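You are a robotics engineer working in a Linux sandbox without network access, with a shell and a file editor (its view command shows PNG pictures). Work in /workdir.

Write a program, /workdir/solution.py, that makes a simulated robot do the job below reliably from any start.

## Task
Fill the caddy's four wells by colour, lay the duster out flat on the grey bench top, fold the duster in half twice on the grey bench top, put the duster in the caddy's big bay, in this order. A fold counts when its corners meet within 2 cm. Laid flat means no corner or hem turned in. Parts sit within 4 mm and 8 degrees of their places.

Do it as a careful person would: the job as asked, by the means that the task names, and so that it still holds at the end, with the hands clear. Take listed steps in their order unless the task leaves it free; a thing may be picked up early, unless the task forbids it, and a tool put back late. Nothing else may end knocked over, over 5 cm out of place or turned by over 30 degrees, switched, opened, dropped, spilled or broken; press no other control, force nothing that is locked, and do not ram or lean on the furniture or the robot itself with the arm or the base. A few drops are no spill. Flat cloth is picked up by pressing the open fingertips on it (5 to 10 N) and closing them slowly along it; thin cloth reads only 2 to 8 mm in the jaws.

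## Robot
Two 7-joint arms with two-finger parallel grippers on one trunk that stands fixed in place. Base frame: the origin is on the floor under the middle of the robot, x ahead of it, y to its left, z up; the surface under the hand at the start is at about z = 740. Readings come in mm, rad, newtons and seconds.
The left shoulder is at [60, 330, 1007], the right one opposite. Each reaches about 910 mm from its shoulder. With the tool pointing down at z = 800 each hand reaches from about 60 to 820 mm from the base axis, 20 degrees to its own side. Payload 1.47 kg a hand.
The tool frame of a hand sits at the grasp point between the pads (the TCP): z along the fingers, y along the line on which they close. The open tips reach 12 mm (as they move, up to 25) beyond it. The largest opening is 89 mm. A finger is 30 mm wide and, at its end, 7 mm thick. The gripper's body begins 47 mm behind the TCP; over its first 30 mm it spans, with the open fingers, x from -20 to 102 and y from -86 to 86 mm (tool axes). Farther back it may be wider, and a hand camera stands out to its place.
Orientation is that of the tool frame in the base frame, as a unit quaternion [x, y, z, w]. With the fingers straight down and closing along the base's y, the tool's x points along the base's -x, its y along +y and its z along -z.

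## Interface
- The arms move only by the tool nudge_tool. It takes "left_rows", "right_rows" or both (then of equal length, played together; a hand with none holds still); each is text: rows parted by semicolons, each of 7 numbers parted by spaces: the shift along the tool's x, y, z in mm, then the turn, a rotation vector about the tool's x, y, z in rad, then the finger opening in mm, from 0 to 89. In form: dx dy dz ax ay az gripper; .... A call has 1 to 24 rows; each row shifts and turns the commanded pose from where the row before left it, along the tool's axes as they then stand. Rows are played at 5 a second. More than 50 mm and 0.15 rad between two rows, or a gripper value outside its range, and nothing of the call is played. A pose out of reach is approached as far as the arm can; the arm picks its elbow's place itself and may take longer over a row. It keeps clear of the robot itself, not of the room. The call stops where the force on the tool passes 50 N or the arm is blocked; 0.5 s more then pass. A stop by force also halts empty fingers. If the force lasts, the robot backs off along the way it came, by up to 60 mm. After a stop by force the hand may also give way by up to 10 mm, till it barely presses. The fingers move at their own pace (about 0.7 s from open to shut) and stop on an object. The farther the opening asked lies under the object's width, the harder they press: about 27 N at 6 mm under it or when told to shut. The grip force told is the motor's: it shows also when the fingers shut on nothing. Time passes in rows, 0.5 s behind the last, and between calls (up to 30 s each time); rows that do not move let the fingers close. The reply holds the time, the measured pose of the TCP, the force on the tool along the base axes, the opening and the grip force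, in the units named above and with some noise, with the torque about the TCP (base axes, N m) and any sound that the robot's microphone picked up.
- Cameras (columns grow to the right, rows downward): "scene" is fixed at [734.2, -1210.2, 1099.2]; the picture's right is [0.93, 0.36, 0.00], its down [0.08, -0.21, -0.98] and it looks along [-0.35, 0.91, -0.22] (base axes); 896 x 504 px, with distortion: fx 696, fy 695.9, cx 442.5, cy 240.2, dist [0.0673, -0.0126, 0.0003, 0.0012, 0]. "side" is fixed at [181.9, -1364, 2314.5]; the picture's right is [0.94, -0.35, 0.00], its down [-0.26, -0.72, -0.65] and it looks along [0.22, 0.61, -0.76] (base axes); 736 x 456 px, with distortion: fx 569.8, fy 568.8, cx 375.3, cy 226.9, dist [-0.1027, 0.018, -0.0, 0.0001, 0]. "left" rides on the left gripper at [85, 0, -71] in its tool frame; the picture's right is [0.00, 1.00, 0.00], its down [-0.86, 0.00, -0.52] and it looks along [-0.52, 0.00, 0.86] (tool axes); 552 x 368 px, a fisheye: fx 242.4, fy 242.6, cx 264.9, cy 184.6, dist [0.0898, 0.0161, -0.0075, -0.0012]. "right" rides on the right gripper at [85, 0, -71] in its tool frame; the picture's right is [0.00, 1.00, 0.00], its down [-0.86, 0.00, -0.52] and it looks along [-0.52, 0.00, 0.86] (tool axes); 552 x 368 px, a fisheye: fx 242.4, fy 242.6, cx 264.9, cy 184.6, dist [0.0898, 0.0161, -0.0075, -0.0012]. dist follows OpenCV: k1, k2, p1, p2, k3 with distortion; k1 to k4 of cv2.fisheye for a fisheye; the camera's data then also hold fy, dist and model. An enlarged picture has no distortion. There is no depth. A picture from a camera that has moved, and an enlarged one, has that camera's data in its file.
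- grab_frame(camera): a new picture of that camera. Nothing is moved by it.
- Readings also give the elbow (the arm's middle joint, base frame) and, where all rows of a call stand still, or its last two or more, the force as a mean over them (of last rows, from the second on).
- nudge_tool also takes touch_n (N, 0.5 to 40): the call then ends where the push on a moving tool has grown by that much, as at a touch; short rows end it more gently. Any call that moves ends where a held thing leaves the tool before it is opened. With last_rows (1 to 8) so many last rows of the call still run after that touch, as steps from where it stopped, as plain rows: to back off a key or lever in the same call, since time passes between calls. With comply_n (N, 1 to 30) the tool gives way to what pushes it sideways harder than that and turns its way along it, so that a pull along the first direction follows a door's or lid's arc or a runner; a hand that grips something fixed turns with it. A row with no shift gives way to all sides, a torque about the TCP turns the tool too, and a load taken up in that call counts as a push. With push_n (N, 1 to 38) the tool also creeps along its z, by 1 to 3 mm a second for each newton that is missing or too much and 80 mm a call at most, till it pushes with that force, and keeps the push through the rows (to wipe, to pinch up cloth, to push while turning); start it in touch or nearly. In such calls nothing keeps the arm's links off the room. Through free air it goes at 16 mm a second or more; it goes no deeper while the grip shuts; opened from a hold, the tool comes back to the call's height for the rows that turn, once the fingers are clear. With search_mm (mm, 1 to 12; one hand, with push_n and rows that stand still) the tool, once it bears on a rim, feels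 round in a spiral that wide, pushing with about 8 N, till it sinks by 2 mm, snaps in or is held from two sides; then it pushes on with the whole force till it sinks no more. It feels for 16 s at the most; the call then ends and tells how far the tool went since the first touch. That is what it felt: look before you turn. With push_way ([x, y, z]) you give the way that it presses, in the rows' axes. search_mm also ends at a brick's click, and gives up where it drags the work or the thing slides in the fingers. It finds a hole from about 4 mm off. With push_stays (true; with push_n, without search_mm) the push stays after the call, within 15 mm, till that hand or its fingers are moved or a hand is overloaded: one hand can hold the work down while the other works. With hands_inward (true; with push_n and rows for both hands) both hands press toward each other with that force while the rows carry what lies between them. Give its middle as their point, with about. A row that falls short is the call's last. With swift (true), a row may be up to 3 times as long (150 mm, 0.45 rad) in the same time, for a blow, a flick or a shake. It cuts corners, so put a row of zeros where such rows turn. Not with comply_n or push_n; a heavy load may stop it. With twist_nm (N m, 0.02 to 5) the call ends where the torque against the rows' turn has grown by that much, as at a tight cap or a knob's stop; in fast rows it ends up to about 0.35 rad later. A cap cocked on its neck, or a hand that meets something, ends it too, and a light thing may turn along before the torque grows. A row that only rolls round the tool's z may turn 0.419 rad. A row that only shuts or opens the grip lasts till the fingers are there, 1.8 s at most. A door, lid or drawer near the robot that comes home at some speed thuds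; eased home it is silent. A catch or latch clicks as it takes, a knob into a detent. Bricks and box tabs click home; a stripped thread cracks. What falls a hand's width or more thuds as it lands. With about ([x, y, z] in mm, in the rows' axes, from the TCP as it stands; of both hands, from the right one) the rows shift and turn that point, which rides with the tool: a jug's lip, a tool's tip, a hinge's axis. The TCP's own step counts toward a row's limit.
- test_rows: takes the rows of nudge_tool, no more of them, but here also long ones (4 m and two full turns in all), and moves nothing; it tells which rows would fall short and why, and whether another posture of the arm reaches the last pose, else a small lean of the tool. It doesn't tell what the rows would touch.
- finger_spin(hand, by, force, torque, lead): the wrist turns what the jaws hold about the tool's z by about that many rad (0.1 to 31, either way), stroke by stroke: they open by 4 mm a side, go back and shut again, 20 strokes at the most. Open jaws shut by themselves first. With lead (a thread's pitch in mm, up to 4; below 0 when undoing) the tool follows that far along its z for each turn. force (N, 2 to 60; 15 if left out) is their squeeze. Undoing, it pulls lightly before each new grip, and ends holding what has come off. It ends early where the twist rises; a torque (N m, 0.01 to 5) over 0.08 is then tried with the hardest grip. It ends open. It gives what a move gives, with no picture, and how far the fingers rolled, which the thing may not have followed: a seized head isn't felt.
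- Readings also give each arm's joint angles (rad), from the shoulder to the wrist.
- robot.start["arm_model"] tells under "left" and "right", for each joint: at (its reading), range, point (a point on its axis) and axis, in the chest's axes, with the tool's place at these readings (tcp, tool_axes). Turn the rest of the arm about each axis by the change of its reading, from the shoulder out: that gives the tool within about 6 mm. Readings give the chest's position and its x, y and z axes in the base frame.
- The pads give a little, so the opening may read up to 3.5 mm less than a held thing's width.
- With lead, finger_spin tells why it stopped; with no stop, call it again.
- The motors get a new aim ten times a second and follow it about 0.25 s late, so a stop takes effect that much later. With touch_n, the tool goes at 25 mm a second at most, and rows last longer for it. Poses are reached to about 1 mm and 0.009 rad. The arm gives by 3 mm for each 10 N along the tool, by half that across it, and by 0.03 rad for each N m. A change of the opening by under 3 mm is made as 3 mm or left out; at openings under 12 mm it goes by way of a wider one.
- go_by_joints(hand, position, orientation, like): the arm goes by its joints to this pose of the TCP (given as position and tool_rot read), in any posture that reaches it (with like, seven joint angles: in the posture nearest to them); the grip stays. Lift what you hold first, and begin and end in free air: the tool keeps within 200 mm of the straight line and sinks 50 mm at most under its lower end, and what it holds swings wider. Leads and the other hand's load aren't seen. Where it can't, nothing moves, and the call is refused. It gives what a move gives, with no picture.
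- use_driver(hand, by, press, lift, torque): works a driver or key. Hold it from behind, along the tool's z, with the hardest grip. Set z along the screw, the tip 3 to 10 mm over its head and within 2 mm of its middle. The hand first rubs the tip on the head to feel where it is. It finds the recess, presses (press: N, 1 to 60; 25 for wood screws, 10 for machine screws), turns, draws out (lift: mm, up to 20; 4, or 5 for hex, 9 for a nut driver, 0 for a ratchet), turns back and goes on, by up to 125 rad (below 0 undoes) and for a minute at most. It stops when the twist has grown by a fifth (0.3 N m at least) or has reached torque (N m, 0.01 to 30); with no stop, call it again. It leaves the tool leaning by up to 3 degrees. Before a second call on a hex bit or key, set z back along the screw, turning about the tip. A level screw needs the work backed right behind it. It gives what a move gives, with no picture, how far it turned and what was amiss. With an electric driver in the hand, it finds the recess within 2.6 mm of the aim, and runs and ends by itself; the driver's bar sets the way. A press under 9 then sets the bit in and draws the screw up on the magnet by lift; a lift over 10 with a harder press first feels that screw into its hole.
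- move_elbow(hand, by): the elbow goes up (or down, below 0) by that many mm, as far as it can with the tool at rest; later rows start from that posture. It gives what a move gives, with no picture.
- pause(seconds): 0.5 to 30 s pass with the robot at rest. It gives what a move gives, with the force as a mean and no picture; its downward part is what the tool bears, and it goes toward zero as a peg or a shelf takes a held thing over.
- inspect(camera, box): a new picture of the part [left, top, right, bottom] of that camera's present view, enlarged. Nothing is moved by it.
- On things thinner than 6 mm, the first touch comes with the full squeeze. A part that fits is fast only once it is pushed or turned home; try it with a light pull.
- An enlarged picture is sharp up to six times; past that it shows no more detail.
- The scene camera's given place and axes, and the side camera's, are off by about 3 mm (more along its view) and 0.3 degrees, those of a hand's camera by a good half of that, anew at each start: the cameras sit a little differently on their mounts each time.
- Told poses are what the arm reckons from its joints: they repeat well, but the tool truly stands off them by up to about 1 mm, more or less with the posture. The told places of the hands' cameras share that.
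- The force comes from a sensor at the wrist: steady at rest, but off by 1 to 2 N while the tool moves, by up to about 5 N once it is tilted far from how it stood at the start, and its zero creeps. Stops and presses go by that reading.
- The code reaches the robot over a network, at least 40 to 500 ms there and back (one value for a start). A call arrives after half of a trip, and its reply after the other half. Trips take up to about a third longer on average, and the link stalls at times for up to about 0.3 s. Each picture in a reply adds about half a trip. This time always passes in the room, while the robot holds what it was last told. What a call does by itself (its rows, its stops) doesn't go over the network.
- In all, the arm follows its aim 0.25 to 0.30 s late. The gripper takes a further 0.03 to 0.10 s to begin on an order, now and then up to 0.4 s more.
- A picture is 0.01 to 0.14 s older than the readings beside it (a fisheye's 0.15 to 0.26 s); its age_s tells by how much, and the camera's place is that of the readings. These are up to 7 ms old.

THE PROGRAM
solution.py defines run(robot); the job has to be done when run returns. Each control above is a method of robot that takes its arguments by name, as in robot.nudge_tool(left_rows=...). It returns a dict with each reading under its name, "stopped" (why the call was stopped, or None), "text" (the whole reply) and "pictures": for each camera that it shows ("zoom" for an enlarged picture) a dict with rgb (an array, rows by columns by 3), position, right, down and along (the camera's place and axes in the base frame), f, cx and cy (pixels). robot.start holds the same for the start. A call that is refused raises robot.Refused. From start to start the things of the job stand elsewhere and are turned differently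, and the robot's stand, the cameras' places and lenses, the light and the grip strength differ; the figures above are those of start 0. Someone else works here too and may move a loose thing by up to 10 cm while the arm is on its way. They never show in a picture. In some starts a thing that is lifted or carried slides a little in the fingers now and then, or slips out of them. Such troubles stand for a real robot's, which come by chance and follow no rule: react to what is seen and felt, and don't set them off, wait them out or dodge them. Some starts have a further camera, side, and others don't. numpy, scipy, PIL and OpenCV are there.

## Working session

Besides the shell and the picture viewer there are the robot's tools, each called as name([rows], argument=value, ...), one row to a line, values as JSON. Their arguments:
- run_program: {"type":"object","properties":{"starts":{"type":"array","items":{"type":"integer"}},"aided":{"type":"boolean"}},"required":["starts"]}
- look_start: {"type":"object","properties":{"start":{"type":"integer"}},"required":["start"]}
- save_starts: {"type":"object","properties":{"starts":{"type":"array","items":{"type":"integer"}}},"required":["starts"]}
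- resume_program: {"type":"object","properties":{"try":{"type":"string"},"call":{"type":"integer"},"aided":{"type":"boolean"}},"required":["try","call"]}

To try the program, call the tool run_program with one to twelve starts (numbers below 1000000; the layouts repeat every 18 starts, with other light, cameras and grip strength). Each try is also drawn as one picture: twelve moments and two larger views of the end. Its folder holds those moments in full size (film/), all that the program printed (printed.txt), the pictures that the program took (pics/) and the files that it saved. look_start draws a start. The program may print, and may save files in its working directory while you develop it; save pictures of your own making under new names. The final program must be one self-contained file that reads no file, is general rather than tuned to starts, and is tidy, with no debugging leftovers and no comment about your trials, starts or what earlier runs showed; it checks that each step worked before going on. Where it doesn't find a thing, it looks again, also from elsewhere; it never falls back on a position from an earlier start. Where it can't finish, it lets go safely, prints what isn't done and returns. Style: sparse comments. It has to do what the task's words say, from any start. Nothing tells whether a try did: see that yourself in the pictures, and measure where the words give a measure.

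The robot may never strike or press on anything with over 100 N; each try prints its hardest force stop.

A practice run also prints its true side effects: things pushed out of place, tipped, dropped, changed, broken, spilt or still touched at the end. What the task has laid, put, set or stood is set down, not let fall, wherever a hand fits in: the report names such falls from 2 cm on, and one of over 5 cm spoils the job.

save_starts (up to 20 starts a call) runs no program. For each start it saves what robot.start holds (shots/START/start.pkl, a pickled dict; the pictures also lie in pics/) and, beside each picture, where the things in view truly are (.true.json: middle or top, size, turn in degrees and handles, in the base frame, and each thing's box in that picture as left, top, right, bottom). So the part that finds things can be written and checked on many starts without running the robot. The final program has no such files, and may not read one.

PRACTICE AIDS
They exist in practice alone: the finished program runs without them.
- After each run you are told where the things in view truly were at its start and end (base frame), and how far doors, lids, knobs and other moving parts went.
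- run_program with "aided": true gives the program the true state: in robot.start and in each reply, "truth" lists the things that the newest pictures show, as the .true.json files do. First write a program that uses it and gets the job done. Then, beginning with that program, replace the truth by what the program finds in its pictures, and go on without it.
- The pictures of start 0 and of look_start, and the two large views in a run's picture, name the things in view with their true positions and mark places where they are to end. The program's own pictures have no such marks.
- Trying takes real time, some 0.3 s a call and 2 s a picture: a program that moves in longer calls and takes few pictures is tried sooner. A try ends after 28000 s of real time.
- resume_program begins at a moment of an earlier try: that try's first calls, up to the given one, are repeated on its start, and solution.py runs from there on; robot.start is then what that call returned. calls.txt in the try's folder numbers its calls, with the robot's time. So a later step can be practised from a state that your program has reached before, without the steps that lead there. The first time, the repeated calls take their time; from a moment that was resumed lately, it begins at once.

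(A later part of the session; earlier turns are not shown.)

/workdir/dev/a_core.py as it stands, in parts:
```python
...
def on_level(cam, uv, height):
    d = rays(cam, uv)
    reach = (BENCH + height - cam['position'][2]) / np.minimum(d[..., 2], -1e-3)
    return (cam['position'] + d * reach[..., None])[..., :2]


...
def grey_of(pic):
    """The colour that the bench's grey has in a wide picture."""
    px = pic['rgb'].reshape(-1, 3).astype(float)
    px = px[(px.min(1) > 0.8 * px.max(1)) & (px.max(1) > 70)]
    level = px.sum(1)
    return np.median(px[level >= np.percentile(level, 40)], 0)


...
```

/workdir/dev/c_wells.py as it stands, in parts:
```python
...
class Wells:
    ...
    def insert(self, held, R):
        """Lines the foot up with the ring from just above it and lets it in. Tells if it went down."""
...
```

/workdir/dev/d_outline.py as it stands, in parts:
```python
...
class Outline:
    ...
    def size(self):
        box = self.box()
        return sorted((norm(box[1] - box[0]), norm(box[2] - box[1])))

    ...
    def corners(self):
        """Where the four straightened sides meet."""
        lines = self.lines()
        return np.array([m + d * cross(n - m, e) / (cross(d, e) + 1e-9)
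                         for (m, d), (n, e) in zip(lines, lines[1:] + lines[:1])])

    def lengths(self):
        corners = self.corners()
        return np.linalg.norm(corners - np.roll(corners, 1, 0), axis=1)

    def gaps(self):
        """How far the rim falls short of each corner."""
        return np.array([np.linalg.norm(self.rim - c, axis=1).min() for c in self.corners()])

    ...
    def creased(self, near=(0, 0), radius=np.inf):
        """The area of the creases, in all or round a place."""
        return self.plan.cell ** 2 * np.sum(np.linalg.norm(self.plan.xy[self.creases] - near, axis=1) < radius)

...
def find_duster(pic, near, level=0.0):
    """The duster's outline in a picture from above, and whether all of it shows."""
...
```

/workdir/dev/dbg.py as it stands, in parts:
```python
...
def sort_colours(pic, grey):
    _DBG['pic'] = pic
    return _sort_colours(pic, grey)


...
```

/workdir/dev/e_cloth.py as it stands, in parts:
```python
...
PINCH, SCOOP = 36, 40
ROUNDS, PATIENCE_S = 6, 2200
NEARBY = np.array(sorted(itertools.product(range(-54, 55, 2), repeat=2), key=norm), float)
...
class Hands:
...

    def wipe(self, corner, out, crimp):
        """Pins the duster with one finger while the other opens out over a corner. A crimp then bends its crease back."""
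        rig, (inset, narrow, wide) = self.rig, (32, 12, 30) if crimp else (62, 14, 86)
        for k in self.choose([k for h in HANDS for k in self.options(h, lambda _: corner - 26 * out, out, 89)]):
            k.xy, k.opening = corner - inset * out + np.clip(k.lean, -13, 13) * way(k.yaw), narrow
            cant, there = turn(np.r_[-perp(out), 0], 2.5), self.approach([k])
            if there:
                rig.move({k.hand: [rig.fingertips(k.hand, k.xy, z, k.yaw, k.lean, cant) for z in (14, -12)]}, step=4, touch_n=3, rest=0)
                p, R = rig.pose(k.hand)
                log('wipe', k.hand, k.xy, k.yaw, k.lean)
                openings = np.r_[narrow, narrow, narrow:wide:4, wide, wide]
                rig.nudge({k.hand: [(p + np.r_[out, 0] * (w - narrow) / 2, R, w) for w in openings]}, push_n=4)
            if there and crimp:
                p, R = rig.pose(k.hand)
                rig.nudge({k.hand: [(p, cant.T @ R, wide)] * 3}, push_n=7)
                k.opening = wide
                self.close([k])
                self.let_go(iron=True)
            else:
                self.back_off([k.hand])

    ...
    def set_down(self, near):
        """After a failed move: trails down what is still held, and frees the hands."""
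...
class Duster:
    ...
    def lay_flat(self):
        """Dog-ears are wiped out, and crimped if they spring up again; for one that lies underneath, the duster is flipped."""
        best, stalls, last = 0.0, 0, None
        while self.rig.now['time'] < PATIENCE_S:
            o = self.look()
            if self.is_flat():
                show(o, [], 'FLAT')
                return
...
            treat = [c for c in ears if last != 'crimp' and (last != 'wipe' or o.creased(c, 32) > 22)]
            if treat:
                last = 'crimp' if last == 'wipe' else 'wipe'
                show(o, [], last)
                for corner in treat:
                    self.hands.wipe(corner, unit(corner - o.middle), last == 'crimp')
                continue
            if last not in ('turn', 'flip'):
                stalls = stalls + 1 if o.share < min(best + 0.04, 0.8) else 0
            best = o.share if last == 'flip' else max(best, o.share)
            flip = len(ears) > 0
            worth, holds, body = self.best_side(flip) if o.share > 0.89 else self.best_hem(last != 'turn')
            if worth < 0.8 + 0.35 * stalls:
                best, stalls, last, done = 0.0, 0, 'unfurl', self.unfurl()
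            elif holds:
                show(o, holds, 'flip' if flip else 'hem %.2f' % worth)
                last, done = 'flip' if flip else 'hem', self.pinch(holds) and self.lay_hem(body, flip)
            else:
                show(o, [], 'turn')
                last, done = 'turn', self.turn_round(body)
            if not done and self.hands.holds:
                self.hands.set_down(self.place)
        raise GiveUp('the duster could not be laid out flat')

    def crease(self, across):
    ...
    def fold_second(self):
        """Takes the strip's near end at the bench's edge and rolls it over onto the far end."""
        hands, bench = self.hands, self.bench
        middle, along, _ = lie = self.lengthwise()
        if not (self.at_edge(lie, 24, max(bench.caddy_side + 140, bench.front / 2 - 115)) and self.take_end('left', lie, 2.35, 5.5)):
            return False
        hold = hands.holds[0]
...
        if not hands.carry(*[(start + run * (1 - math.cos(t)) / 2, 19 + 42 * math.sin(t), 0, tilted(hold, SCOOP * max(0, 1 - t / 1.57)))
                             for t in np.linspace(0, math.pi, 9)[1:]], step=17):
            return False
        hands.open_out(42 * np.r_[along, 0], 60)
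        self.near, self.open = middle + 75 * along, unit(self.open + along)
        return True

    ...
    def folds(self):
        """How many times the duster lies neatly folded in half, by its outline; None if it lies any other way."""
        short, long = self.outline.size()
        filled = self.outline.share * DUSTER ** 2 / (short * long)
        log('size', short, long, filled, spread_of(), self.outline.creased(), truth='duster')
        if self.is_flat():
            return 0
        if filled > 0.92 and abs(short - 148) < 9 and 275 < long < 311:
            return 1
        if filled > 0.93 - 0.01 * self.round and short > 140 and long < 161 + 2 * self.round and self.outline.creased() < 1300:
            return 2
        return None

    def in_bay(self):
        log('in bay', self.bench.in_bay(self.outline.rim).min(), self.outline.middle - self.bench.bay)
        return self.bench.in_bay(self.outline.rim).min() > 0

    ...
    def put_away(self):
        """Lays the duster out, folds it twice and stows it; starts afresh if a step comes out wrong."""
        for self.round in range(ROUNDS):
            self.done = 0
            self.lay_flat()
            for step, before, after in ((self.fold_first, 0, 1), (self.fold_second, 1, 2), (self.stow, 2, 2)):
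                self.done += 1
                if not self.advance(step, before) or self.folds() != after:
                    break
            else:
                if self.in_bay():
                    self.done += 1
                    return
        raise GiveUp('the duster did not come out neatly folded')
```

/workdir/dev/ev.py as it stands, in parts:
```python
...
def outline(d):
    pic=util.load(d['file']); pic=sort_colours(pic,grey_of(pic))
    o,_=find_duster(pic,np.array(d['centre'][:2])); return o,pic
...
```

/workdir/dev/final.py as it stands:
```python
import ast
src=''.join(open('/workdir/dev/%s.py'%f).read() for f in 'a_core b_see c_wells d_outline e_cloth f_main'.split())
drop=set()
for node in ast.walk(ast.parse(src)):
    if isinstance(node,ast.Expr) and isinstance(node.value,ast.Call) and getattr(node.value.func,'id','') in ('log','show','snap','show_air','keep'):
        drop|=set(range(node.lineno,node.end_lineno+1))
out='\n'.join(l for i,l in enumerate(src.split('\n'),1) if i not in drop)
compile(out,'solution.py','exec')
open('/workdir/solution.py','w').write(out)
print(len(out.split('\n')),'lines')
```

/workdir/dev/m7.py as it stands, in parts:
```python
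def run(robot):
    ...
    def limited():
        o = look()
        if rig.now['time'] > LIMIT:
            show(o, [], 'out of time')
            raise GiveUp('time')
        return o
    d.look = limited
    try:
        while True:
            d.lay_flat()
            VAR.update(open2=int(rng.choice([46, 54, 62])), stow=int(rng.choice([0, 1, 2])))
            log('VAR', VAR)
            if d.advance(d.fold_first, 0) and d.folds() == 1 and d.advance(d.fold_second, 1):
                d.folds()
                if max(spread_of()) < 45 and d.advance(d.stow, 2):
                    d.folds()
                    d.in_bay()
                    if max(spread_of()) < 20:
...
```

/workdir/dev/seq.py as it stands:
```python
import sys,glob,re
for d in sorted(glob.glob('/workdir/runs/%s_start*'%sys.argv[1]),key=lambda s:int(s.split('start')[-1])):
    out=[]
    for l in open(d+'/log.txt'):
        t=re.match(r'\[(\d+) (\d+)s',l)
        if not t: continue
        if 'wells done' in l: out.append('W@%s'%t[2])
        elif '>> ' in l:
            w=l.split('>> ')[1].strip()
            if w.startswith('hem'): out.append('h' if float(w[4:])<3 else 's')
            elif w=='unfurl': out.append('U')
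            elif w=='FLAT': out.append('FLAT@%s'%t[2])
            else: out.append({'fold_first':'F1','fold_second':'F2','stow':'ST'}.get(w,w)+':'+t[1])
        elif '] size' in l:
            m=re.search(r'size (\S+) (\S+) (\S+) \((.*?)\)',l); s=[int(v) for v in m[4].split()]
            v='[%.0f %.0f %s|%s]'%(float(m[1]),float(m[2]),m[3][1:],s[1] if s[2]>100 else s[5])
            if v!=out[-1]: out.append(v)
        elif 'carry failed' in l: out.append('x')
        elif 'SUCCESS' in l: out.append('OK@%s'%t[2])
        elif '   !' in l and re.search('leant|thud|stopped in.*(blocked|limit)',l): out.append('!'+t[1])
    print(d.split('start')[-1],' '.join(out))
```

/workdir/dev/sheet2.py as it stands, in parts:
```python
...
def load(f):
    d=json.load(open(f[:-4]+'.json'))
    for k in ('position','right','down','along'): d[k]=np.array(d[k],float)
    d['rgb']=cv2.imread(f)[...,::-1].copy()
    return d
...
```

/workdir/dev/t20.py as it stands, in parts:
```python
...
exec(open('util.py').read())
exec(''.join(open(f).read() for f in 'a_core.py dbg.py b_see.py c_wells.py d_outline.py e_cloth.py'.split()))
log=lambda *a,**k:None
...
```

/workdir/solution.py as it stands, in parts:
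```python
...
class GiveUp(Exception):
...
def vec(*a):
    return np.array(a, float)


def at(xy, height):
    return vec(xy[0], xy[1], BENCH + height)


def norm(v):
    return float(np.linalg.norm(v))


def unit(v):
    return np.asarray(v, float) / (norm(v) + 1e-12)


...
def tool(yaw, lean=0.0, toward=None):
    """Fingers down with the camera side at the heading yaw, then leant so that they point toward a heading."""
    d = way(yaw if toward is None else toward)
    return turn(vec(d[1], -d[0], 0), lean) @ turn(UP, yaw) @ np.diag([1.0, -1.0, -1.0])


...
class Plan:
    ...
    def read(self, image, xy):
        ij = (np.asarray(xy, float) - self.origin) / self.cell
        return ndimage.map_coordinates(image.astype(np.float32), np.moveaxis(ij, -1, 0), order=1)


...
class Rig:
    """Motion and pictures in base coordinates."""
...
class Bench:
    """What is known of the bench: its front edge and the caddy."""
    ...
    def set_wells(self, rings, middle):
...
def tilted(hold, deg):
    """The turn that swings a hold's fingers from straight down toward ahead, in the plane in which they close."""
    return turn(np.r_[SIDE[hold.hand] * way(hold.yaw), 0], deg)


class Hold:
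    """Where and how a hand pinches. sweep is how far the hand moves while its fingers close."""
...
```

```bash
cd /workdir; cat > dev/strip.py <<'E'
import sys,glob,os,cv2,numpy as np
sys.path.insert(0,'/workdir/dev'); sys.path.insert(0,'/workdir')
from sheet2 import load,S
import json
for folder in sorted(sum([glob.glob('/workdir/runs/%s_start*'%a) for a in sys.argv[1:]],[])):
    grey=S.grey_of(load(folder+'/pics/000_left.png'))
    for f in sorted(glob.glob(folder+'/pics/*_zoom.png'),key=lambda f:int(os.path.basename(f).split('_')[0])):
        n=int(os.path.basename(f).split('_')[0])
        if n<150 or json.load(open(f[:-4]+'.json'))['position'][2]<740+390: continue
        pic=S.sort_colours(load(f),grey)
        near=S.on_level(pic,np.array(pic['rgb'].shape[1::-1])/2,0)
        if not 0.04<pic['masks']['orange'].mean()<0.25: continue
        o,whole=S.find_duster(pic,near,0)
        if o is None or not whole: continue
        short,long=o.size(); filled=o.share*9e4/short/long
        if filled>0.9 and 135<short<170 and 270<long<320 and np.ptp(o.rim[:,1])>250:
            c=o.corners(); far=np.argsort(-c[:,0])[:2]; far=far[np.argsort(-c[far,1])]
            print(folder[-11:],n,'%.0f %.0f %.3f'%(short,long,filled),np.round(o.gaps()[far]),np.round(np.sort(o.lengths())),[int(o.creased(c[i],40)) for i in far],flush=True)
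E
(timeout 100 python3 dev/strip.py 064 > /tmp/o1 & timeout 100 python3 dev/strip.py 063 > /tmp/o2; wait); cat /tmp/o1 /tmp/o2; python3 dev/seq.py 063 | grep -A1 "start84\|start75" | cut -c1-400
```

```text
064_start87 253 148 303 0.979 [4. 5.] [146. 146. 292. 302.] [54, 0]
064_start87 387 149 302 0.990 [4. 5.] [146. 147. 297. 298.] [9, 4]
064_start88 229 149 303 0.971 [ 3. 14.] [144. 147. 294. 304.] [162, 182]
064_start89 241 147 296 0.987 [3. 3.] [144. 146. 291. 294.] [18, 0]
064_start90 262 148 301 0.987 [7. 2.] [146. 148. 295. 298.] [0, 0]
064_start91 208 149 304 0.974 [1. 6.] [143. 146. 293. 304.] [0, 51]
064_start92 273 148 300 0.982 [5. 6.] [144. 146. 294. 300.] [141, 0]
064_start93 239 149 302 0.990 [5. 1.] [147. 147. 298. 298.] [27, 0]
064_start94 232 150 301 0.985 [4. 1.] [147. 148. 295. 298.] [2, 0]
064_start95 310 149 301 0.988 [3. 4.] [145. 148. 294. 301.] [6, 65]
064_start96 686 147 299 0.982 [6. 5.] [144. 145. 293. 298.] [13, 105]
063_start75 472 147 298 0.990 [5. 2.] [145. 146. 293. 296.] [78, 0]
063_start76 529 148 298 0.977 [5. 3.] [142. 148. 291. 297.] [11, 90]
063_start77 298 147 301 0.976 [6. 3.] [143. 146. 289. 301.] [87, 0]
063_start78 216 148 297 0.993 [1. 3.] [145. 146. 294. 296.] [9, 0]
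063_start80 217 148 299 0.986 [1. 3.] [144. 146. 293. 298.] [0, 83]
063_start81 239 147 298 0.996 [4. 3.] [145. 145. 293. 298.] [0, 0]
063_start82 312 147 295 0.999 [5. 3.] [145. 146. 293. 293.] [0, 11]
063_start83 381 147 294 0.995 [6. 2.] [145. 146. 292. 293.] [78, 0]
063_start84 306 148 299 0.978 [ 5. 10.] [143. 146. 294. 297.] [33, 0]
063_start86 222 148 299 0.981 [4. 1.] [145. 146. 295. 297.] [0, 0]
```

```bash
cd /workdir/dev; python3 - <<'E'
def sub(f,a,b):
    s=open(f).read(); assert s.count(a)==1,(f,a,s.count(a)); open(f,'w').write(s.replace(a,b))
f='e_cloth.py'
sub(f,'@ along - 15) * along','@ along - 12) * along')
sub(f,'ROUNDS, PATIENCE_S = 6, 2200','ROUNDS, PATIENCE_S = 6, 1800')
sub(f,'def wipe(self, corner, out, crimp):','def wipe(self, corner, out, gap, crimp):')
sub(f,'''        rig, (inset, narrow, wide) = self.rig, (32, 12, 30) if crimp else (62, 14, 86)
''','''        rig, inset = self.rig, max(32, 2 * gap) if crimp else max(62, 2 * gap + 10)
        narrow, wide = (12, inset - 2) if crimp else (14, 86)
''')
sub(f,'''        best, stalls, last = 0.0, 0, None
''','''        best, stalls, nearly, last = 0.0, 0, 0, None
''')
sub(f,'''            ears = o.corners()[o.ears() & (o.gaps() < 25)] if o.share > 0.9 else []
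            treat = [c for c in ears if last != 'crimp' and (last != 'wipe' or o.creased(c, 32) > 22)]
''','''            ears = []
            if o.share > 0.9:
                nearly += 1
                ears = [(c, gap) for c, gap, ear in zip(o.corners(), o.gaps(), o.ears()) if ear and gap < (40 if nearly > 2 else 21)]
            treat = [(c, gap) for c, gap in ears if last != 'crimp' and (last != 'wipe' or o.creased(c, max(32, 2 * gap)) > 22)]
''')
sub(f,'''                for corner in treat:
                    self.hands.wipe(corner, unit(corner - o.middle), last == 'crimp')
''','''                for corner, gap in treat:
                    self.hands.wipe(corner, unit(corner - o.middle), gap, last == 'crimp')
''')
sub(f,'''        if filled > 0.93 - 0.01 * self.round and short > 140 and long < 161 + 2 * self.round and self.outline.creased() < 1300:
            return 2
        return None
''','''        smooth = self.outline.creased() < (2000 if self.in_bay() else 1400)
        if smooth and filled > 0.93 - 0.01 * self.round and short > 140 and long < 161 + 2 * self.round:
            return 2
        return None

    def notched(self):
        """Whether the strip's open side lacks a corner, as it does where the layers lie askew."""
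        o = self.outline
        return o.gaps()[np.argsort(o.corners() @ self.open)[2:]].max() > 8.5 + 1.5 * self.round
''')
sub(f,'''self.folds() != after:
''','''self.folds() != after or after == 1 and self.notched():
''')
E
python3 final.py; python3 lint.py; cd ..; cat > /tmp/tw.py <<'E'
import sys,pickle,glob,numpy as np,copy
sys.path.insert(0,'/workdir'); sys.path.insert(0,'/workdir/dev')
import solution as S
from scipy.spatial.transform import Rotation as Rot
from sheet2 import load
st=pickle.load(open(sorted(glob.glob('/workdir/shots/*/start.pkl'))[0],'rb'))
class Fake:
    class Refused(Exception): pass
    def __init__(s): s.start=st; s.now=dict(st); s.now['stopped']=None
    def nudge_tool(s,**k):
        n=dict(s.now)
        for h in S.HANDS:
            if h+'_rows' in k:
                p=np.array(n[h+'_position'],float);R=Rot.from_quat(n[h+'_tool_rot'])
                rows=[list(map(float,r.split())) for r in k[h+'_rows'].split(';')]
                assert len(rows)<=24
                for r in rows:
                    assert np.linalg.norm(r[:3])<=50 and np.linalg.norm(r[3:6])<=0.15 and 0<=r[6]<=89,r
                    p=p+R.apply(r[:3]);R=R*Rot.from_rotvec(r[3:6])
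                n[h+'_position']=p;n[h+'_tool_rot']=R.as_quat();n[h+'_width']=max(r[6],2)
                if 'push_n' in k: print('  ',h,len(rows),np.round(p),rows[0][6],rows[-1][6],k['push_n'])
        s.now=n;return n
    def go_by_joints(s,hand,position,orientation,**k):
        n=dict(s.now);n[hand+'_position']=position;n[hand+'_tool_rot']=orientation;s.now=n;return n
rig=S.Rig(Fake());b=S.Bench(rig)
b.set_wells({c:np.array([667.,y]) for c,y in zip(('blue','yellow','green','red'),(-103,-151,-193,-243))},np.array([540.,-175]));b.front=385
d=S.Duster(rig,b)
for gap in (12,33,39.9):
    for crimp in (False,True):
        print(gap,crimp); d.hands.wipe(np.array([432.,290]),S.unit(np.array([-1.,1])),gap,crimp)
for folder,n in (('064_start88',229),('064_start90',262),('064_start91',255)):
    folder='/workdir/runs/'+folder
    pic=S.sort_colours(load(folder+'/pics/%03d_zoom.png'%n),S.grey_of(load(folder+'/pics/000_left.png')))
    d.outline,_=S.find_duster(pic,S.on_level(pic,np.array(pic['rgb'].shape[1::-1])/2,0))
    print(n,d.folds(),d.notched(),d.in_bay())
E
python3 /tmp/tw.py; rm -rf __pycache__
```

```text
2071 lines
12 False
   left 22 [451. 271. 754.] 14.0 86.0 4
12 True
   left 9 [449. 273. 754.] 12.0 30.0 4
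   left 3 [449. 273. 754.] 30.0 30.0 7
   left 11 [449. 273. 754.] 30.0 0.0 7
   left 9 [449. 273. 754.] 0.0 33.0 4
33 False
   left 22 [461. 261. 754.] 14.0 86.0 4
33 True
   left 17 [461. 261. 754.] 12.0 64.0 4
   left 3 [461. 261. 754.] 64.0 64.0 7
   left 19 [461. 261. 754.] 64.0 0.0 7
   left 14 [461. 261. 754.] 0.0 70.4 4
39.9 False
   left 22 [471. 251. 754.] 14.0 86.0 4
39.9 True
   left 21 [466. 256. 754.] 12.0 77.8 4
   left 3 [466. 256. 754.] 77.8 77.8 7
   left 22 [466. 256. 754.] 77.8 0.0 7
   left 16 [466. 256. 754.] 0.0 85.6 4
229 1 True False
262 1 False False
255 2 False True
```

```bash
cd /workdir; cat > dev/scoop_pics.py <<'E'
import sys,glob,os,cv2,numpy as np,json
sys.path.insert(0,'/workdir/dev'); sys.path.insert(0,'/workdir')
from sheet2 import load,S
tiles=[]
for folder in sorted(sum([glob.glob('/workdir/runs/%s_start*'%a) for a in sys.argv[1:]],[])):
    fs=sorted(glob.glob(folder+'/pics/*_right.png'),key=lambda f:int(os.path.basename(f).split('_')[0]))
    for f in fs[::-1]:
        pic=load(f)
        if pic['position'][2]<900 and pic['along'][0]>0.3 and abs(pic['along'][1])>0.3:
            grey=S.grey_of(load(folder+'/pics/000_right.png')); S.sort_colours(pic,grey)
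            t=pic['rgb'][60:300,130:410,::-1]
            t=cv2.resize(np.rot90(t,1),None,fx=1.3,fy=1.3,interpolation=cv2.INTER_CUBIC).copy()
            cv2.putText(t,folder[-2:],(2,14),0,0.6,(255,0,0),2); tiles.append(t); print(folder[-2:],np.round(pic['position']),np.round(pic['along'],2)); break
cols=6
while len(tiles)%cols: tiles.append(np.zeros_like(tiles[0]))
cv2.imwrite('/tmp/sc.png',np.vstack([np.hstack(tiles[i:i+cols]) for i in range(0,len(tiles),cols)]))
E
python3 dev/scoop_pics.py 063 064 | tail -3
```

```text
94 [294.  96. 846.] [ 0.55 -0.52 -0.65]
95 [289.  99. 846.] [ 0.55 -0.52 -0.66]
96 [391. 102. 846.] [ 0.56 -0.51 -0.65]
```

View /tmp/sc.png

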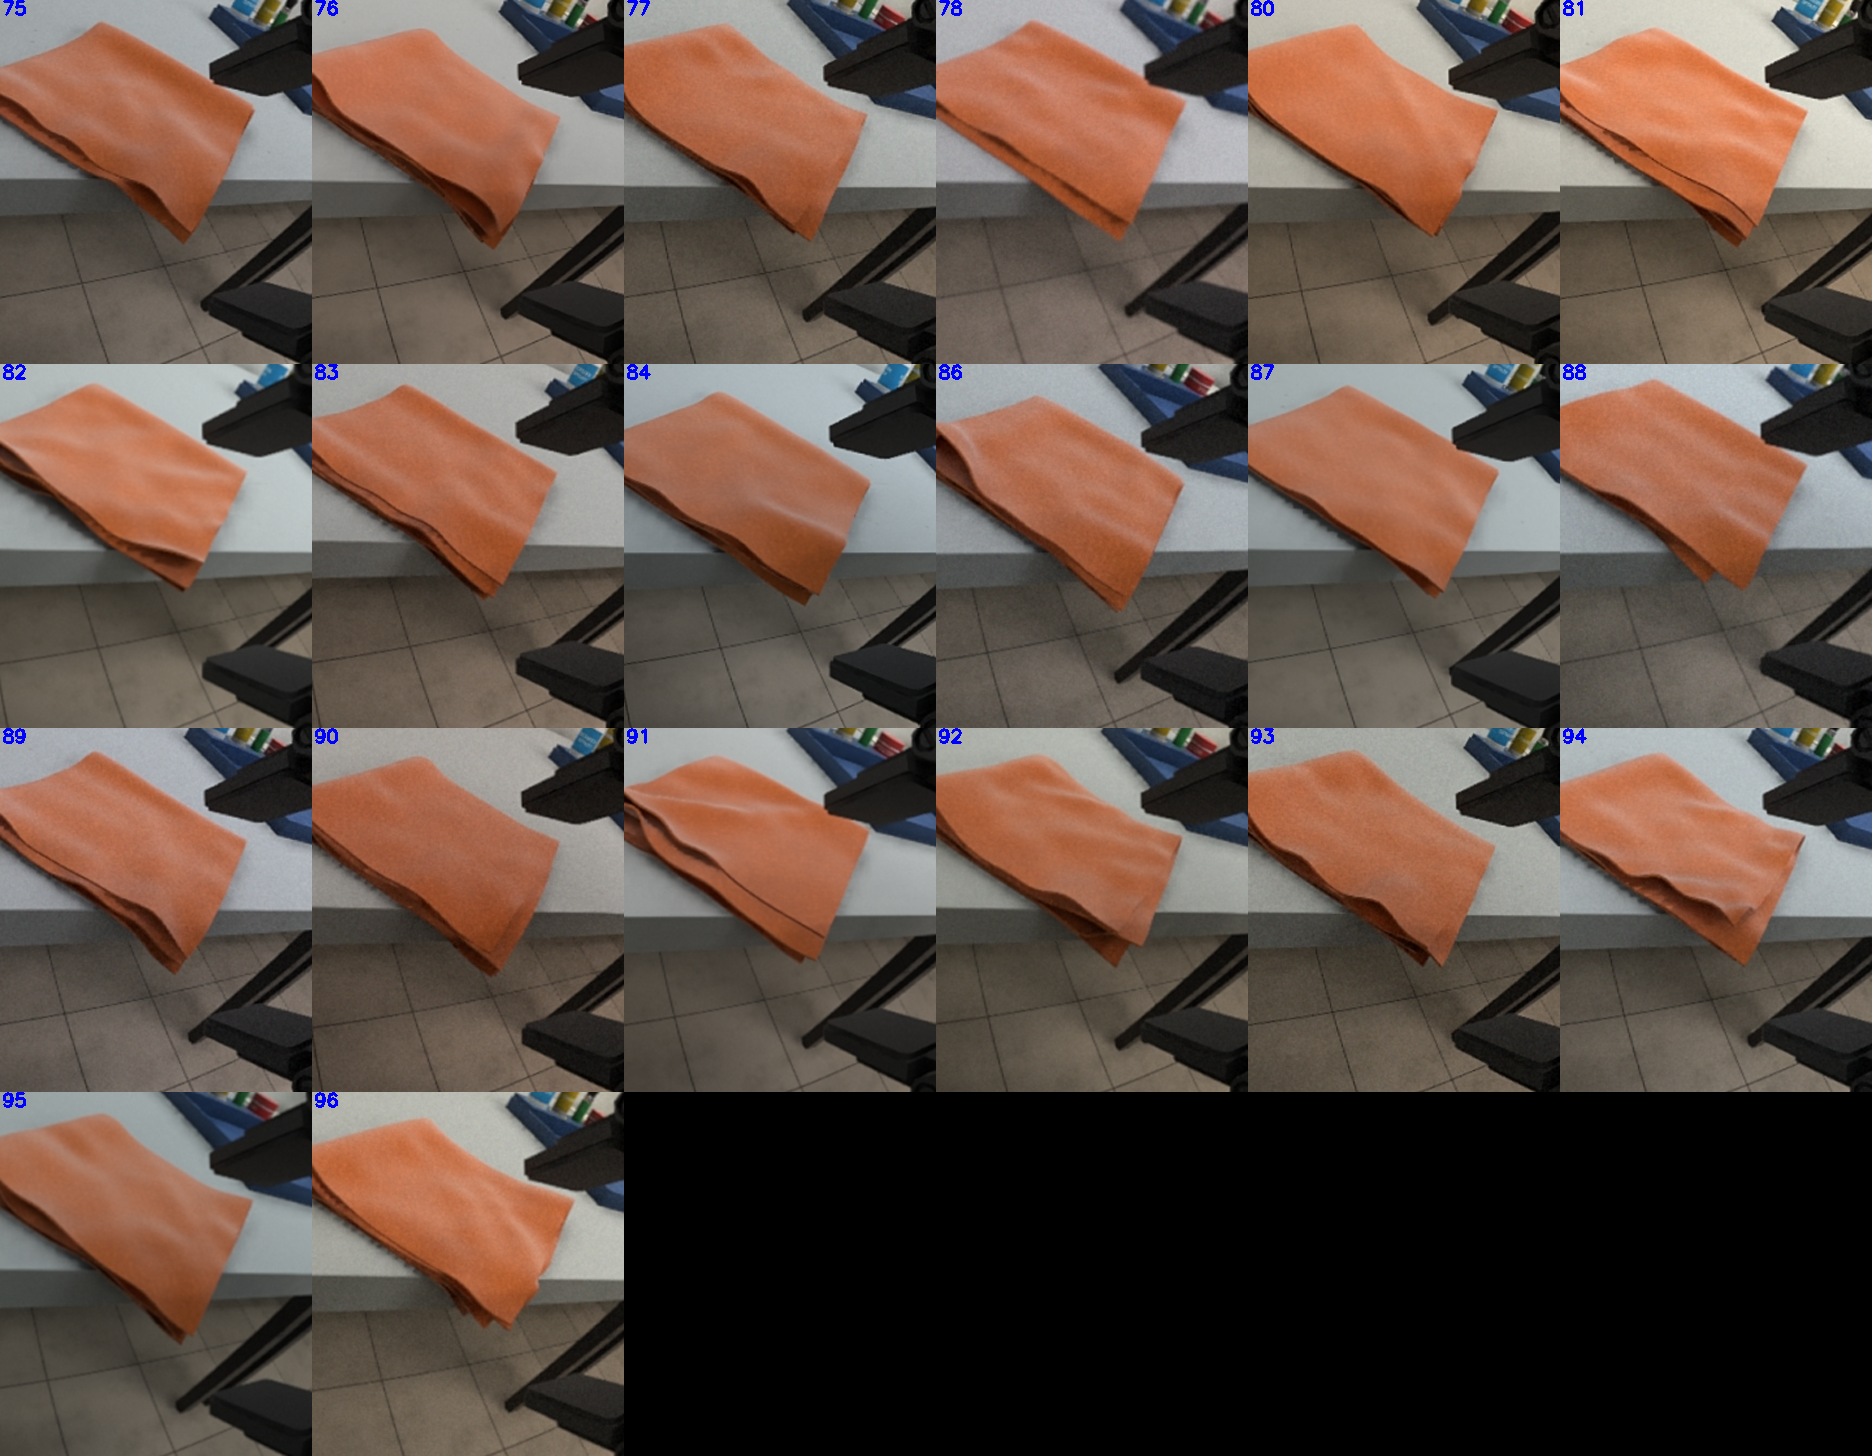

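```bash
cd /workdir/runs; for s in 75 76 84 86; do echo == $s; grep -n "size\|pinched\|SUCCESS" 063_start$s/log.txt | tail -7 | cut -c1-190; done; grep -h "front\|edge" 063_start75/log.txt | tail -3 | cut -c1-120; python3 - <<'E'
import sys; sys.path.insert(0,'/workdir')
import solution as S, numpy as np
for ang,op in ((40,76),(40,89),(50,89),(55,89),(60,89)):
    k=S.Hold('right',S.vec(0,0),90,0,op,0)
    R=S.tilted(k,ang)@S.tool(k.yaw)
    tips=R@S.FINGERTIP*(1-0.54*(op/89)**2)
    p=S.at(k.xy,6)+op/2*R[:,1]-tips-[0,0,740]
    print(ang,op,np.round(p),np.round(R[:,2],2),np.round(R[:,1],2),'upper tip',np.round(p+tips+op/2*R[:,1]),'lower',np.round(p+tips-op/2*R[:,1]))
E
rm -rf /workdir/__pycache__
```

```text
== 75
208:[423 1046s 3180w] size 148.0 292.6 0.98 (8 10 288 290 292 295) 31.5 | TRUE 657,143,747 653,140,741 363,145,726 365,148,735 0.5
211:[429 1061s 3211w] pinched 3.30 [376.6  78.1] | TRUE 649,143,749 644,141,741 353,144,749 360,148,753 0.5
213:[434 1074s 3251w] size 149.9 150.1 0.98 (5 7 9 9 13 13) 15.8 | TRUE 651,143,743 647,141,741 658,139,747 660,141,741 0.27
218:[442 1095s 3310w] size 150.1 151.2 0.98 (7 9 10 24 30 32) 247.5 | TRUE 353,7,734 372,4,720 350,13,742 348,14,735 0.27
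222:[451 1117s 3355w] pinched 4.80 [376.6  14.5] | TRUE 357,7,770 375,6,749 354,14,778 353,15,777 0.26
226:[459 1138s 3453w] size 151.5 153.0 0.98 (8 8 9 23 29 29) 2.25 | TRUE 512,-410,748 530,-396,745 506,-409,754 504,-409,746 0.26
229:[461 1140s 3458w] SUCCESS (8 8 9 23 29 29)
== 76
236:[490 1101s 3572w] pinched 2.80 [379.9  76.3] | TRUE 361,3,753 650,6,741 656,5,742 364,2,752 0.49
238:[495 1113s 3623w] size 147.0 150.0 0.98 (2 3 5 6 6 7) 22.5 | TRUE 651,6,746 651,6,741 657,5,743 651,6,744 0.25
244:[504 1133s 3689w] size 148.5 148.6 0.99 (7 7 8 9 16 17) 47.2 | TRUE 348,12,736 353,13,720 348,8,721 350,12,727 0.26
249:[511 1144s 3717w] size 147.4 149.5 0.99 (7 8 8 9 15 17) 47.2 | TRUE 354,9,740 358,10,724 352,6,725 355,9,732 0.26
253:[520 1164s 3757w] pinched 4.50 [379.9  10.6] | TRUE 355,7,781 364,11,766 358,3,775 358,8,777 0.25
258:[529 1186s 3837w] size 150.3 151.8 0.96 (2 4 4 7 8 9) 173.2 | TRUE 507,-356,749 506,-355,745 509,-363,745 508,-357,748 0.24
261:[531 1188s 3841w] SUCCESS (2 4 4 7 8 9)
== 84
117:[266 653s 1995w] size 148.4 297.4 0.98 (9 27 260 266 285 290) 0.00 | TRUE 557,94,741 532,91,752 267,104,735 272,103,743 0.51
120:[272 668s 2025w] pinched 2.80 [282.8  30.6] | TRUE 557,94,741 531,91,752 267,102,759 272,101,757 0.51
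122:[277 682s 2070w] size 149.6 150.2 0.98 (3 9 9 24 27 29) 0.00 | TRUE 559,95,741 533,90,752 559,95,750 556,95,749 0.26
128:[286 706s 2141w] size 150.1 151.7 0.97 (3 9 11 24 26 29) 27.0 | TRUE 255,5,737 276,-8,752 253,4,748 255,3,746 0.27
132:[295 728s 2184w] pinched 4.50 [282.8   5.1] | TRUE 259,10,776 280,-9,752 259,6,781 259,6,778 0.25
138:[304 752s 2307w] size 151.3 152.9 0.98 (3 5 6 7 8 9) 60.8 | TRUE 401,-455,745 410,-457,745 406,-457,751 405,-457,748 0.26
141:[306 755s 2312w] SUCCESS (3 5 6 7 8 9)
== 86
96:[193 379s 1157w] size 149.6 295.9 0.98 (3 11 287 289 290 292) 4.50 | TRUE 713,167,751 710,163,741 423,179,741 422,182,742 0.5
99:[199 392s 1186w] pinched 2.90 [430.8 112.6] | TRUE 710,167,751 707,164,741 419,177,752 418,181,754 0.5
101:[204 404s 1227w] size 150.0 151.0 0.98 (2 6 6 6 7 7) 78.8 | TRUE 711,167,743 706,164,741 705,165,747 710,168,744 0.26
106:[212 423s 1289w] size 149.3 150.7 0.98 (2 7 8 13 13 14) 274.5 | TRUE 402,69,733 412,67,725 407,65,738 402,67,734 0.27
110:[221 443s 1332w] pinched 4.50 [430.8  70.5] | TRUE 410,68,772 416,67,764 412,63,773 409,65,776 0.25
115:[230 467s 1430w] size 150.1 150.9 0.98 (2 4 5 6 7 9) 200.2 | TRUE 560,-258,746 565,-259,745 567,-258,751 561,-259,747 0.26
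118:[232 469s 1434w] SUCCESS (2 4 5 6 7 9)
[423 1046s 3180w] edge [ 1.7 -1. ] 1.47
[434 1074s 3251w] edge [140.3  62.3] 136.1
[442 1095s 3310w] edge [1.2 3.1] 1.09
40 76 [19. -0. 43.] [ 0.64 -0.   -0.77] [ 0.77 -0.    0.64] upper tip [58. -0. 55.] lower [-0.  0.  6.]
40 89 [26. -0. 44.] [ 0.64 -0.   -0.77] [ 0.77 -0.    0.64] upper tip [68. -0. 63.] lower [0. 0. 6.]
50 89 [19. -0. 48.] [ 0.77 -0.   -0.64] [ 0.64 -0.    0.77] upper tip [57. -0. 74.] lower [0. 0. 6.]
55 89 [16. -0. 49.] [ 0.82 -0.   -0.57] [ 0.57 -0.    0.82] upper tip [51. -0. 79.] lower [0. 0. 6.]
60 89 [12. -0. 51.] [ 0.87 -0.   -0.5 ] [ 0.5  -0.    0.87] upper tip [45. -0. 83.] lower [0. 0. 6.]
```

```bash
cd /workdir; cp solution.py dev/old/final_b.py; diff dev/old/final_a.py solution.py | head -90
```

```text
1305c1305
< ROUNDS, PATIENCE_S = 6, 2200
---
> ROUNDS, PATIENCE_S = 6, 1800
1407c1407
<     def wipe(self, corner, out, crimp):
---
>     def wipe(self, corner, out, gap, crimp):
1409c1409,1410
<         rig, (inset, narrow, wide) = self.rig, (32, 12, 30) if crimp else (62, 14, 86)
---
>         rig, inset = self.rig, max(32, 2 * gap) if crimp else max(62, 2 * gap + 10)
>         narrow, wide = (12, inset - 2) if crimp else (14, 86)
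1831c1832
<         best, stalls, last = 0.0, 0, None
---
>         best, stalls, nearly, last = 0.0, 0, 0, None
1836,1837c1837,1841
<             ears = o.corners()[o.ears() & (o.gaps() < 25)] if o.share > 0.9 else []
<             treat = [c for c in ears if last != 'crimp' and (last != 'wipe' or o.creased(c, 32) > 22)]
---
>             ears = []
>             if o.share > 0.9:
>                 nearly += 1
>                 ears = [(c, gap) for c, gap, ear in zip(o.corners(), o.gaps(), o.ears()) if ear and gap < (40 if nearly > 2 else 21)]
>             treat = [(c, gap) for c, gap in ears if last != 'crimp' and (last != 'wipe' or o.creased(c, max(32, 2 * gap)) > 22)]
1840,1841c1844,1845
<                 for corner in treat:
<                     self.hands.wipe(corner, unit(corner - o.middle), last == 'crimp')
---
>                 for corner, gap in treat:
>                     self.hands.wipe(corner, unit(corner - o.middle), gap, last == 'crimp')
1964c1968
<         start, run = hold.xy, (2 * (middle - hold.xy) @ along - 15) * along
---
>         start, run = hold.xy, (2 * (middle - hold.xy) @ along - 12) * along
2001c2005,2006
<         if filled > 0.93 - 0.01 * self.round and short > 140 and long < 161 + 2 * self.round and self.outline.creased() < 1300:
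---
>         smooth = self.outline.creased() < (2000 if self.in_bay() else 1400)
>         if smooth and filled > 0.93 - 0.01 * self.round and short > 140 and long < 161 + 2 * self.round:
2004a2010,2014
>     def notched(self):
>         """Whether the strip's open side lacks a corner, as it does where the layers lie askew."""
>         o = self.outline
>         return o.gaps()[np.argsort(o.corners() @ self.open)[2:]].max() > 8.5 + 1.5 * self.round
> 
2026c2036
<                 if not self.advance(step, before) or self.folds() != after:
---
>                 if not self.advance(step, before) or self.folds() != after or after == 1 and self.notched():
```

```bash
cd /workdir/dev; python3 - <<'E'
def sub(f,a,b):
    s=open(f).read(); assert s.count(a)==1,(f,a,s.count(a)); open(f,'w').write(s.replace(a,b))
f='e_cloth.py'
sub(f,"""        while self.rig.now['time'] < PATIENCE_S:
""","""        while True:
""")
sub(f,"""                return
            ears = []
""","""                return
            if self.rig.now['time'] > PATIENCE_S:
                raise GiveUp('the duster could not be laid out flat')
            ears = []
""")
sub(f,"""                self.hands.set_down(self.place)
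        raise GiveUp('the duster could not be laid out flat')
""","""                self.hands.set_down(self.place)
""")
E
python3 final.py; python3 lint.py; cd ..; python3 /tmp/tw.py | tail -3; rm -rf __pycache__; cp solution.py dev/old/final_b.py; sed -n '/def lay_flat/,/def crease/p' solution.py
```

```text
2072 lines
229 1 True False
262 1 False False
255 2 False True
    def lay_flat(self):
        """Dog-ears are wiped out, and crimped if they spring up again; for one that lies underneath, the duster is flipped."""
        best, stalls, nearly, last = 0.0, 0, 0, None
        while True:
            o = self.look()
            if self.is_flat():
                return
            if self.rig.now['time'] > PATIENCE_S:
                raise GiveUp('the duster could not be laid out flat')
            ears = []
            if o.share > 0.9:
                nearly += 1
                ears = [(c, gap) for c, gap, ear in zip(o.corners(), o.gaps(), o.ears()) if ear and gap < (40 if nearly > 2 else 21)]
            treat = [(c, gap) for c, gap in ears if last != 'crimp' and (last != 'wipe' or o.creased(c, max(32, 2 * gap)) > 22)]
            if treat:
                last = 'crimp' if last == 'wipe' else 'wipe'
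                for corner, gap in treat:
                    self.hands.wipe(corner, unit(corner - o.middle), gap, last == 'crimp')
                continue
            if last not in ('turn', 'flip'):
                stalls = stalls + 1 if o.share < min(best + 0.04, 0.8) else 0
            best = o.share if last == 'flip' else max(best, o.share)
            flip = len(ears) > 0
            worth, holds, body = self.best_side(flip) if o.share > 0.89 else self.best_hem(last != 'turn')
            if worth < 0.8 + 0.35 * stalls:
                best, stalls, last, done = 0.0, 0, 'unfurl', self.unfurl()
            elif holds:
                last, done = 'flip' if flip else 'hem', self.pinch(holds) and self.lay_hem(body, flip)
            else:
                last, done = 'turn', self.turn_round(body)
            if not done and self.hands.holds:
                self.hands.set_down(self.place)

    def crease(self, across):
```

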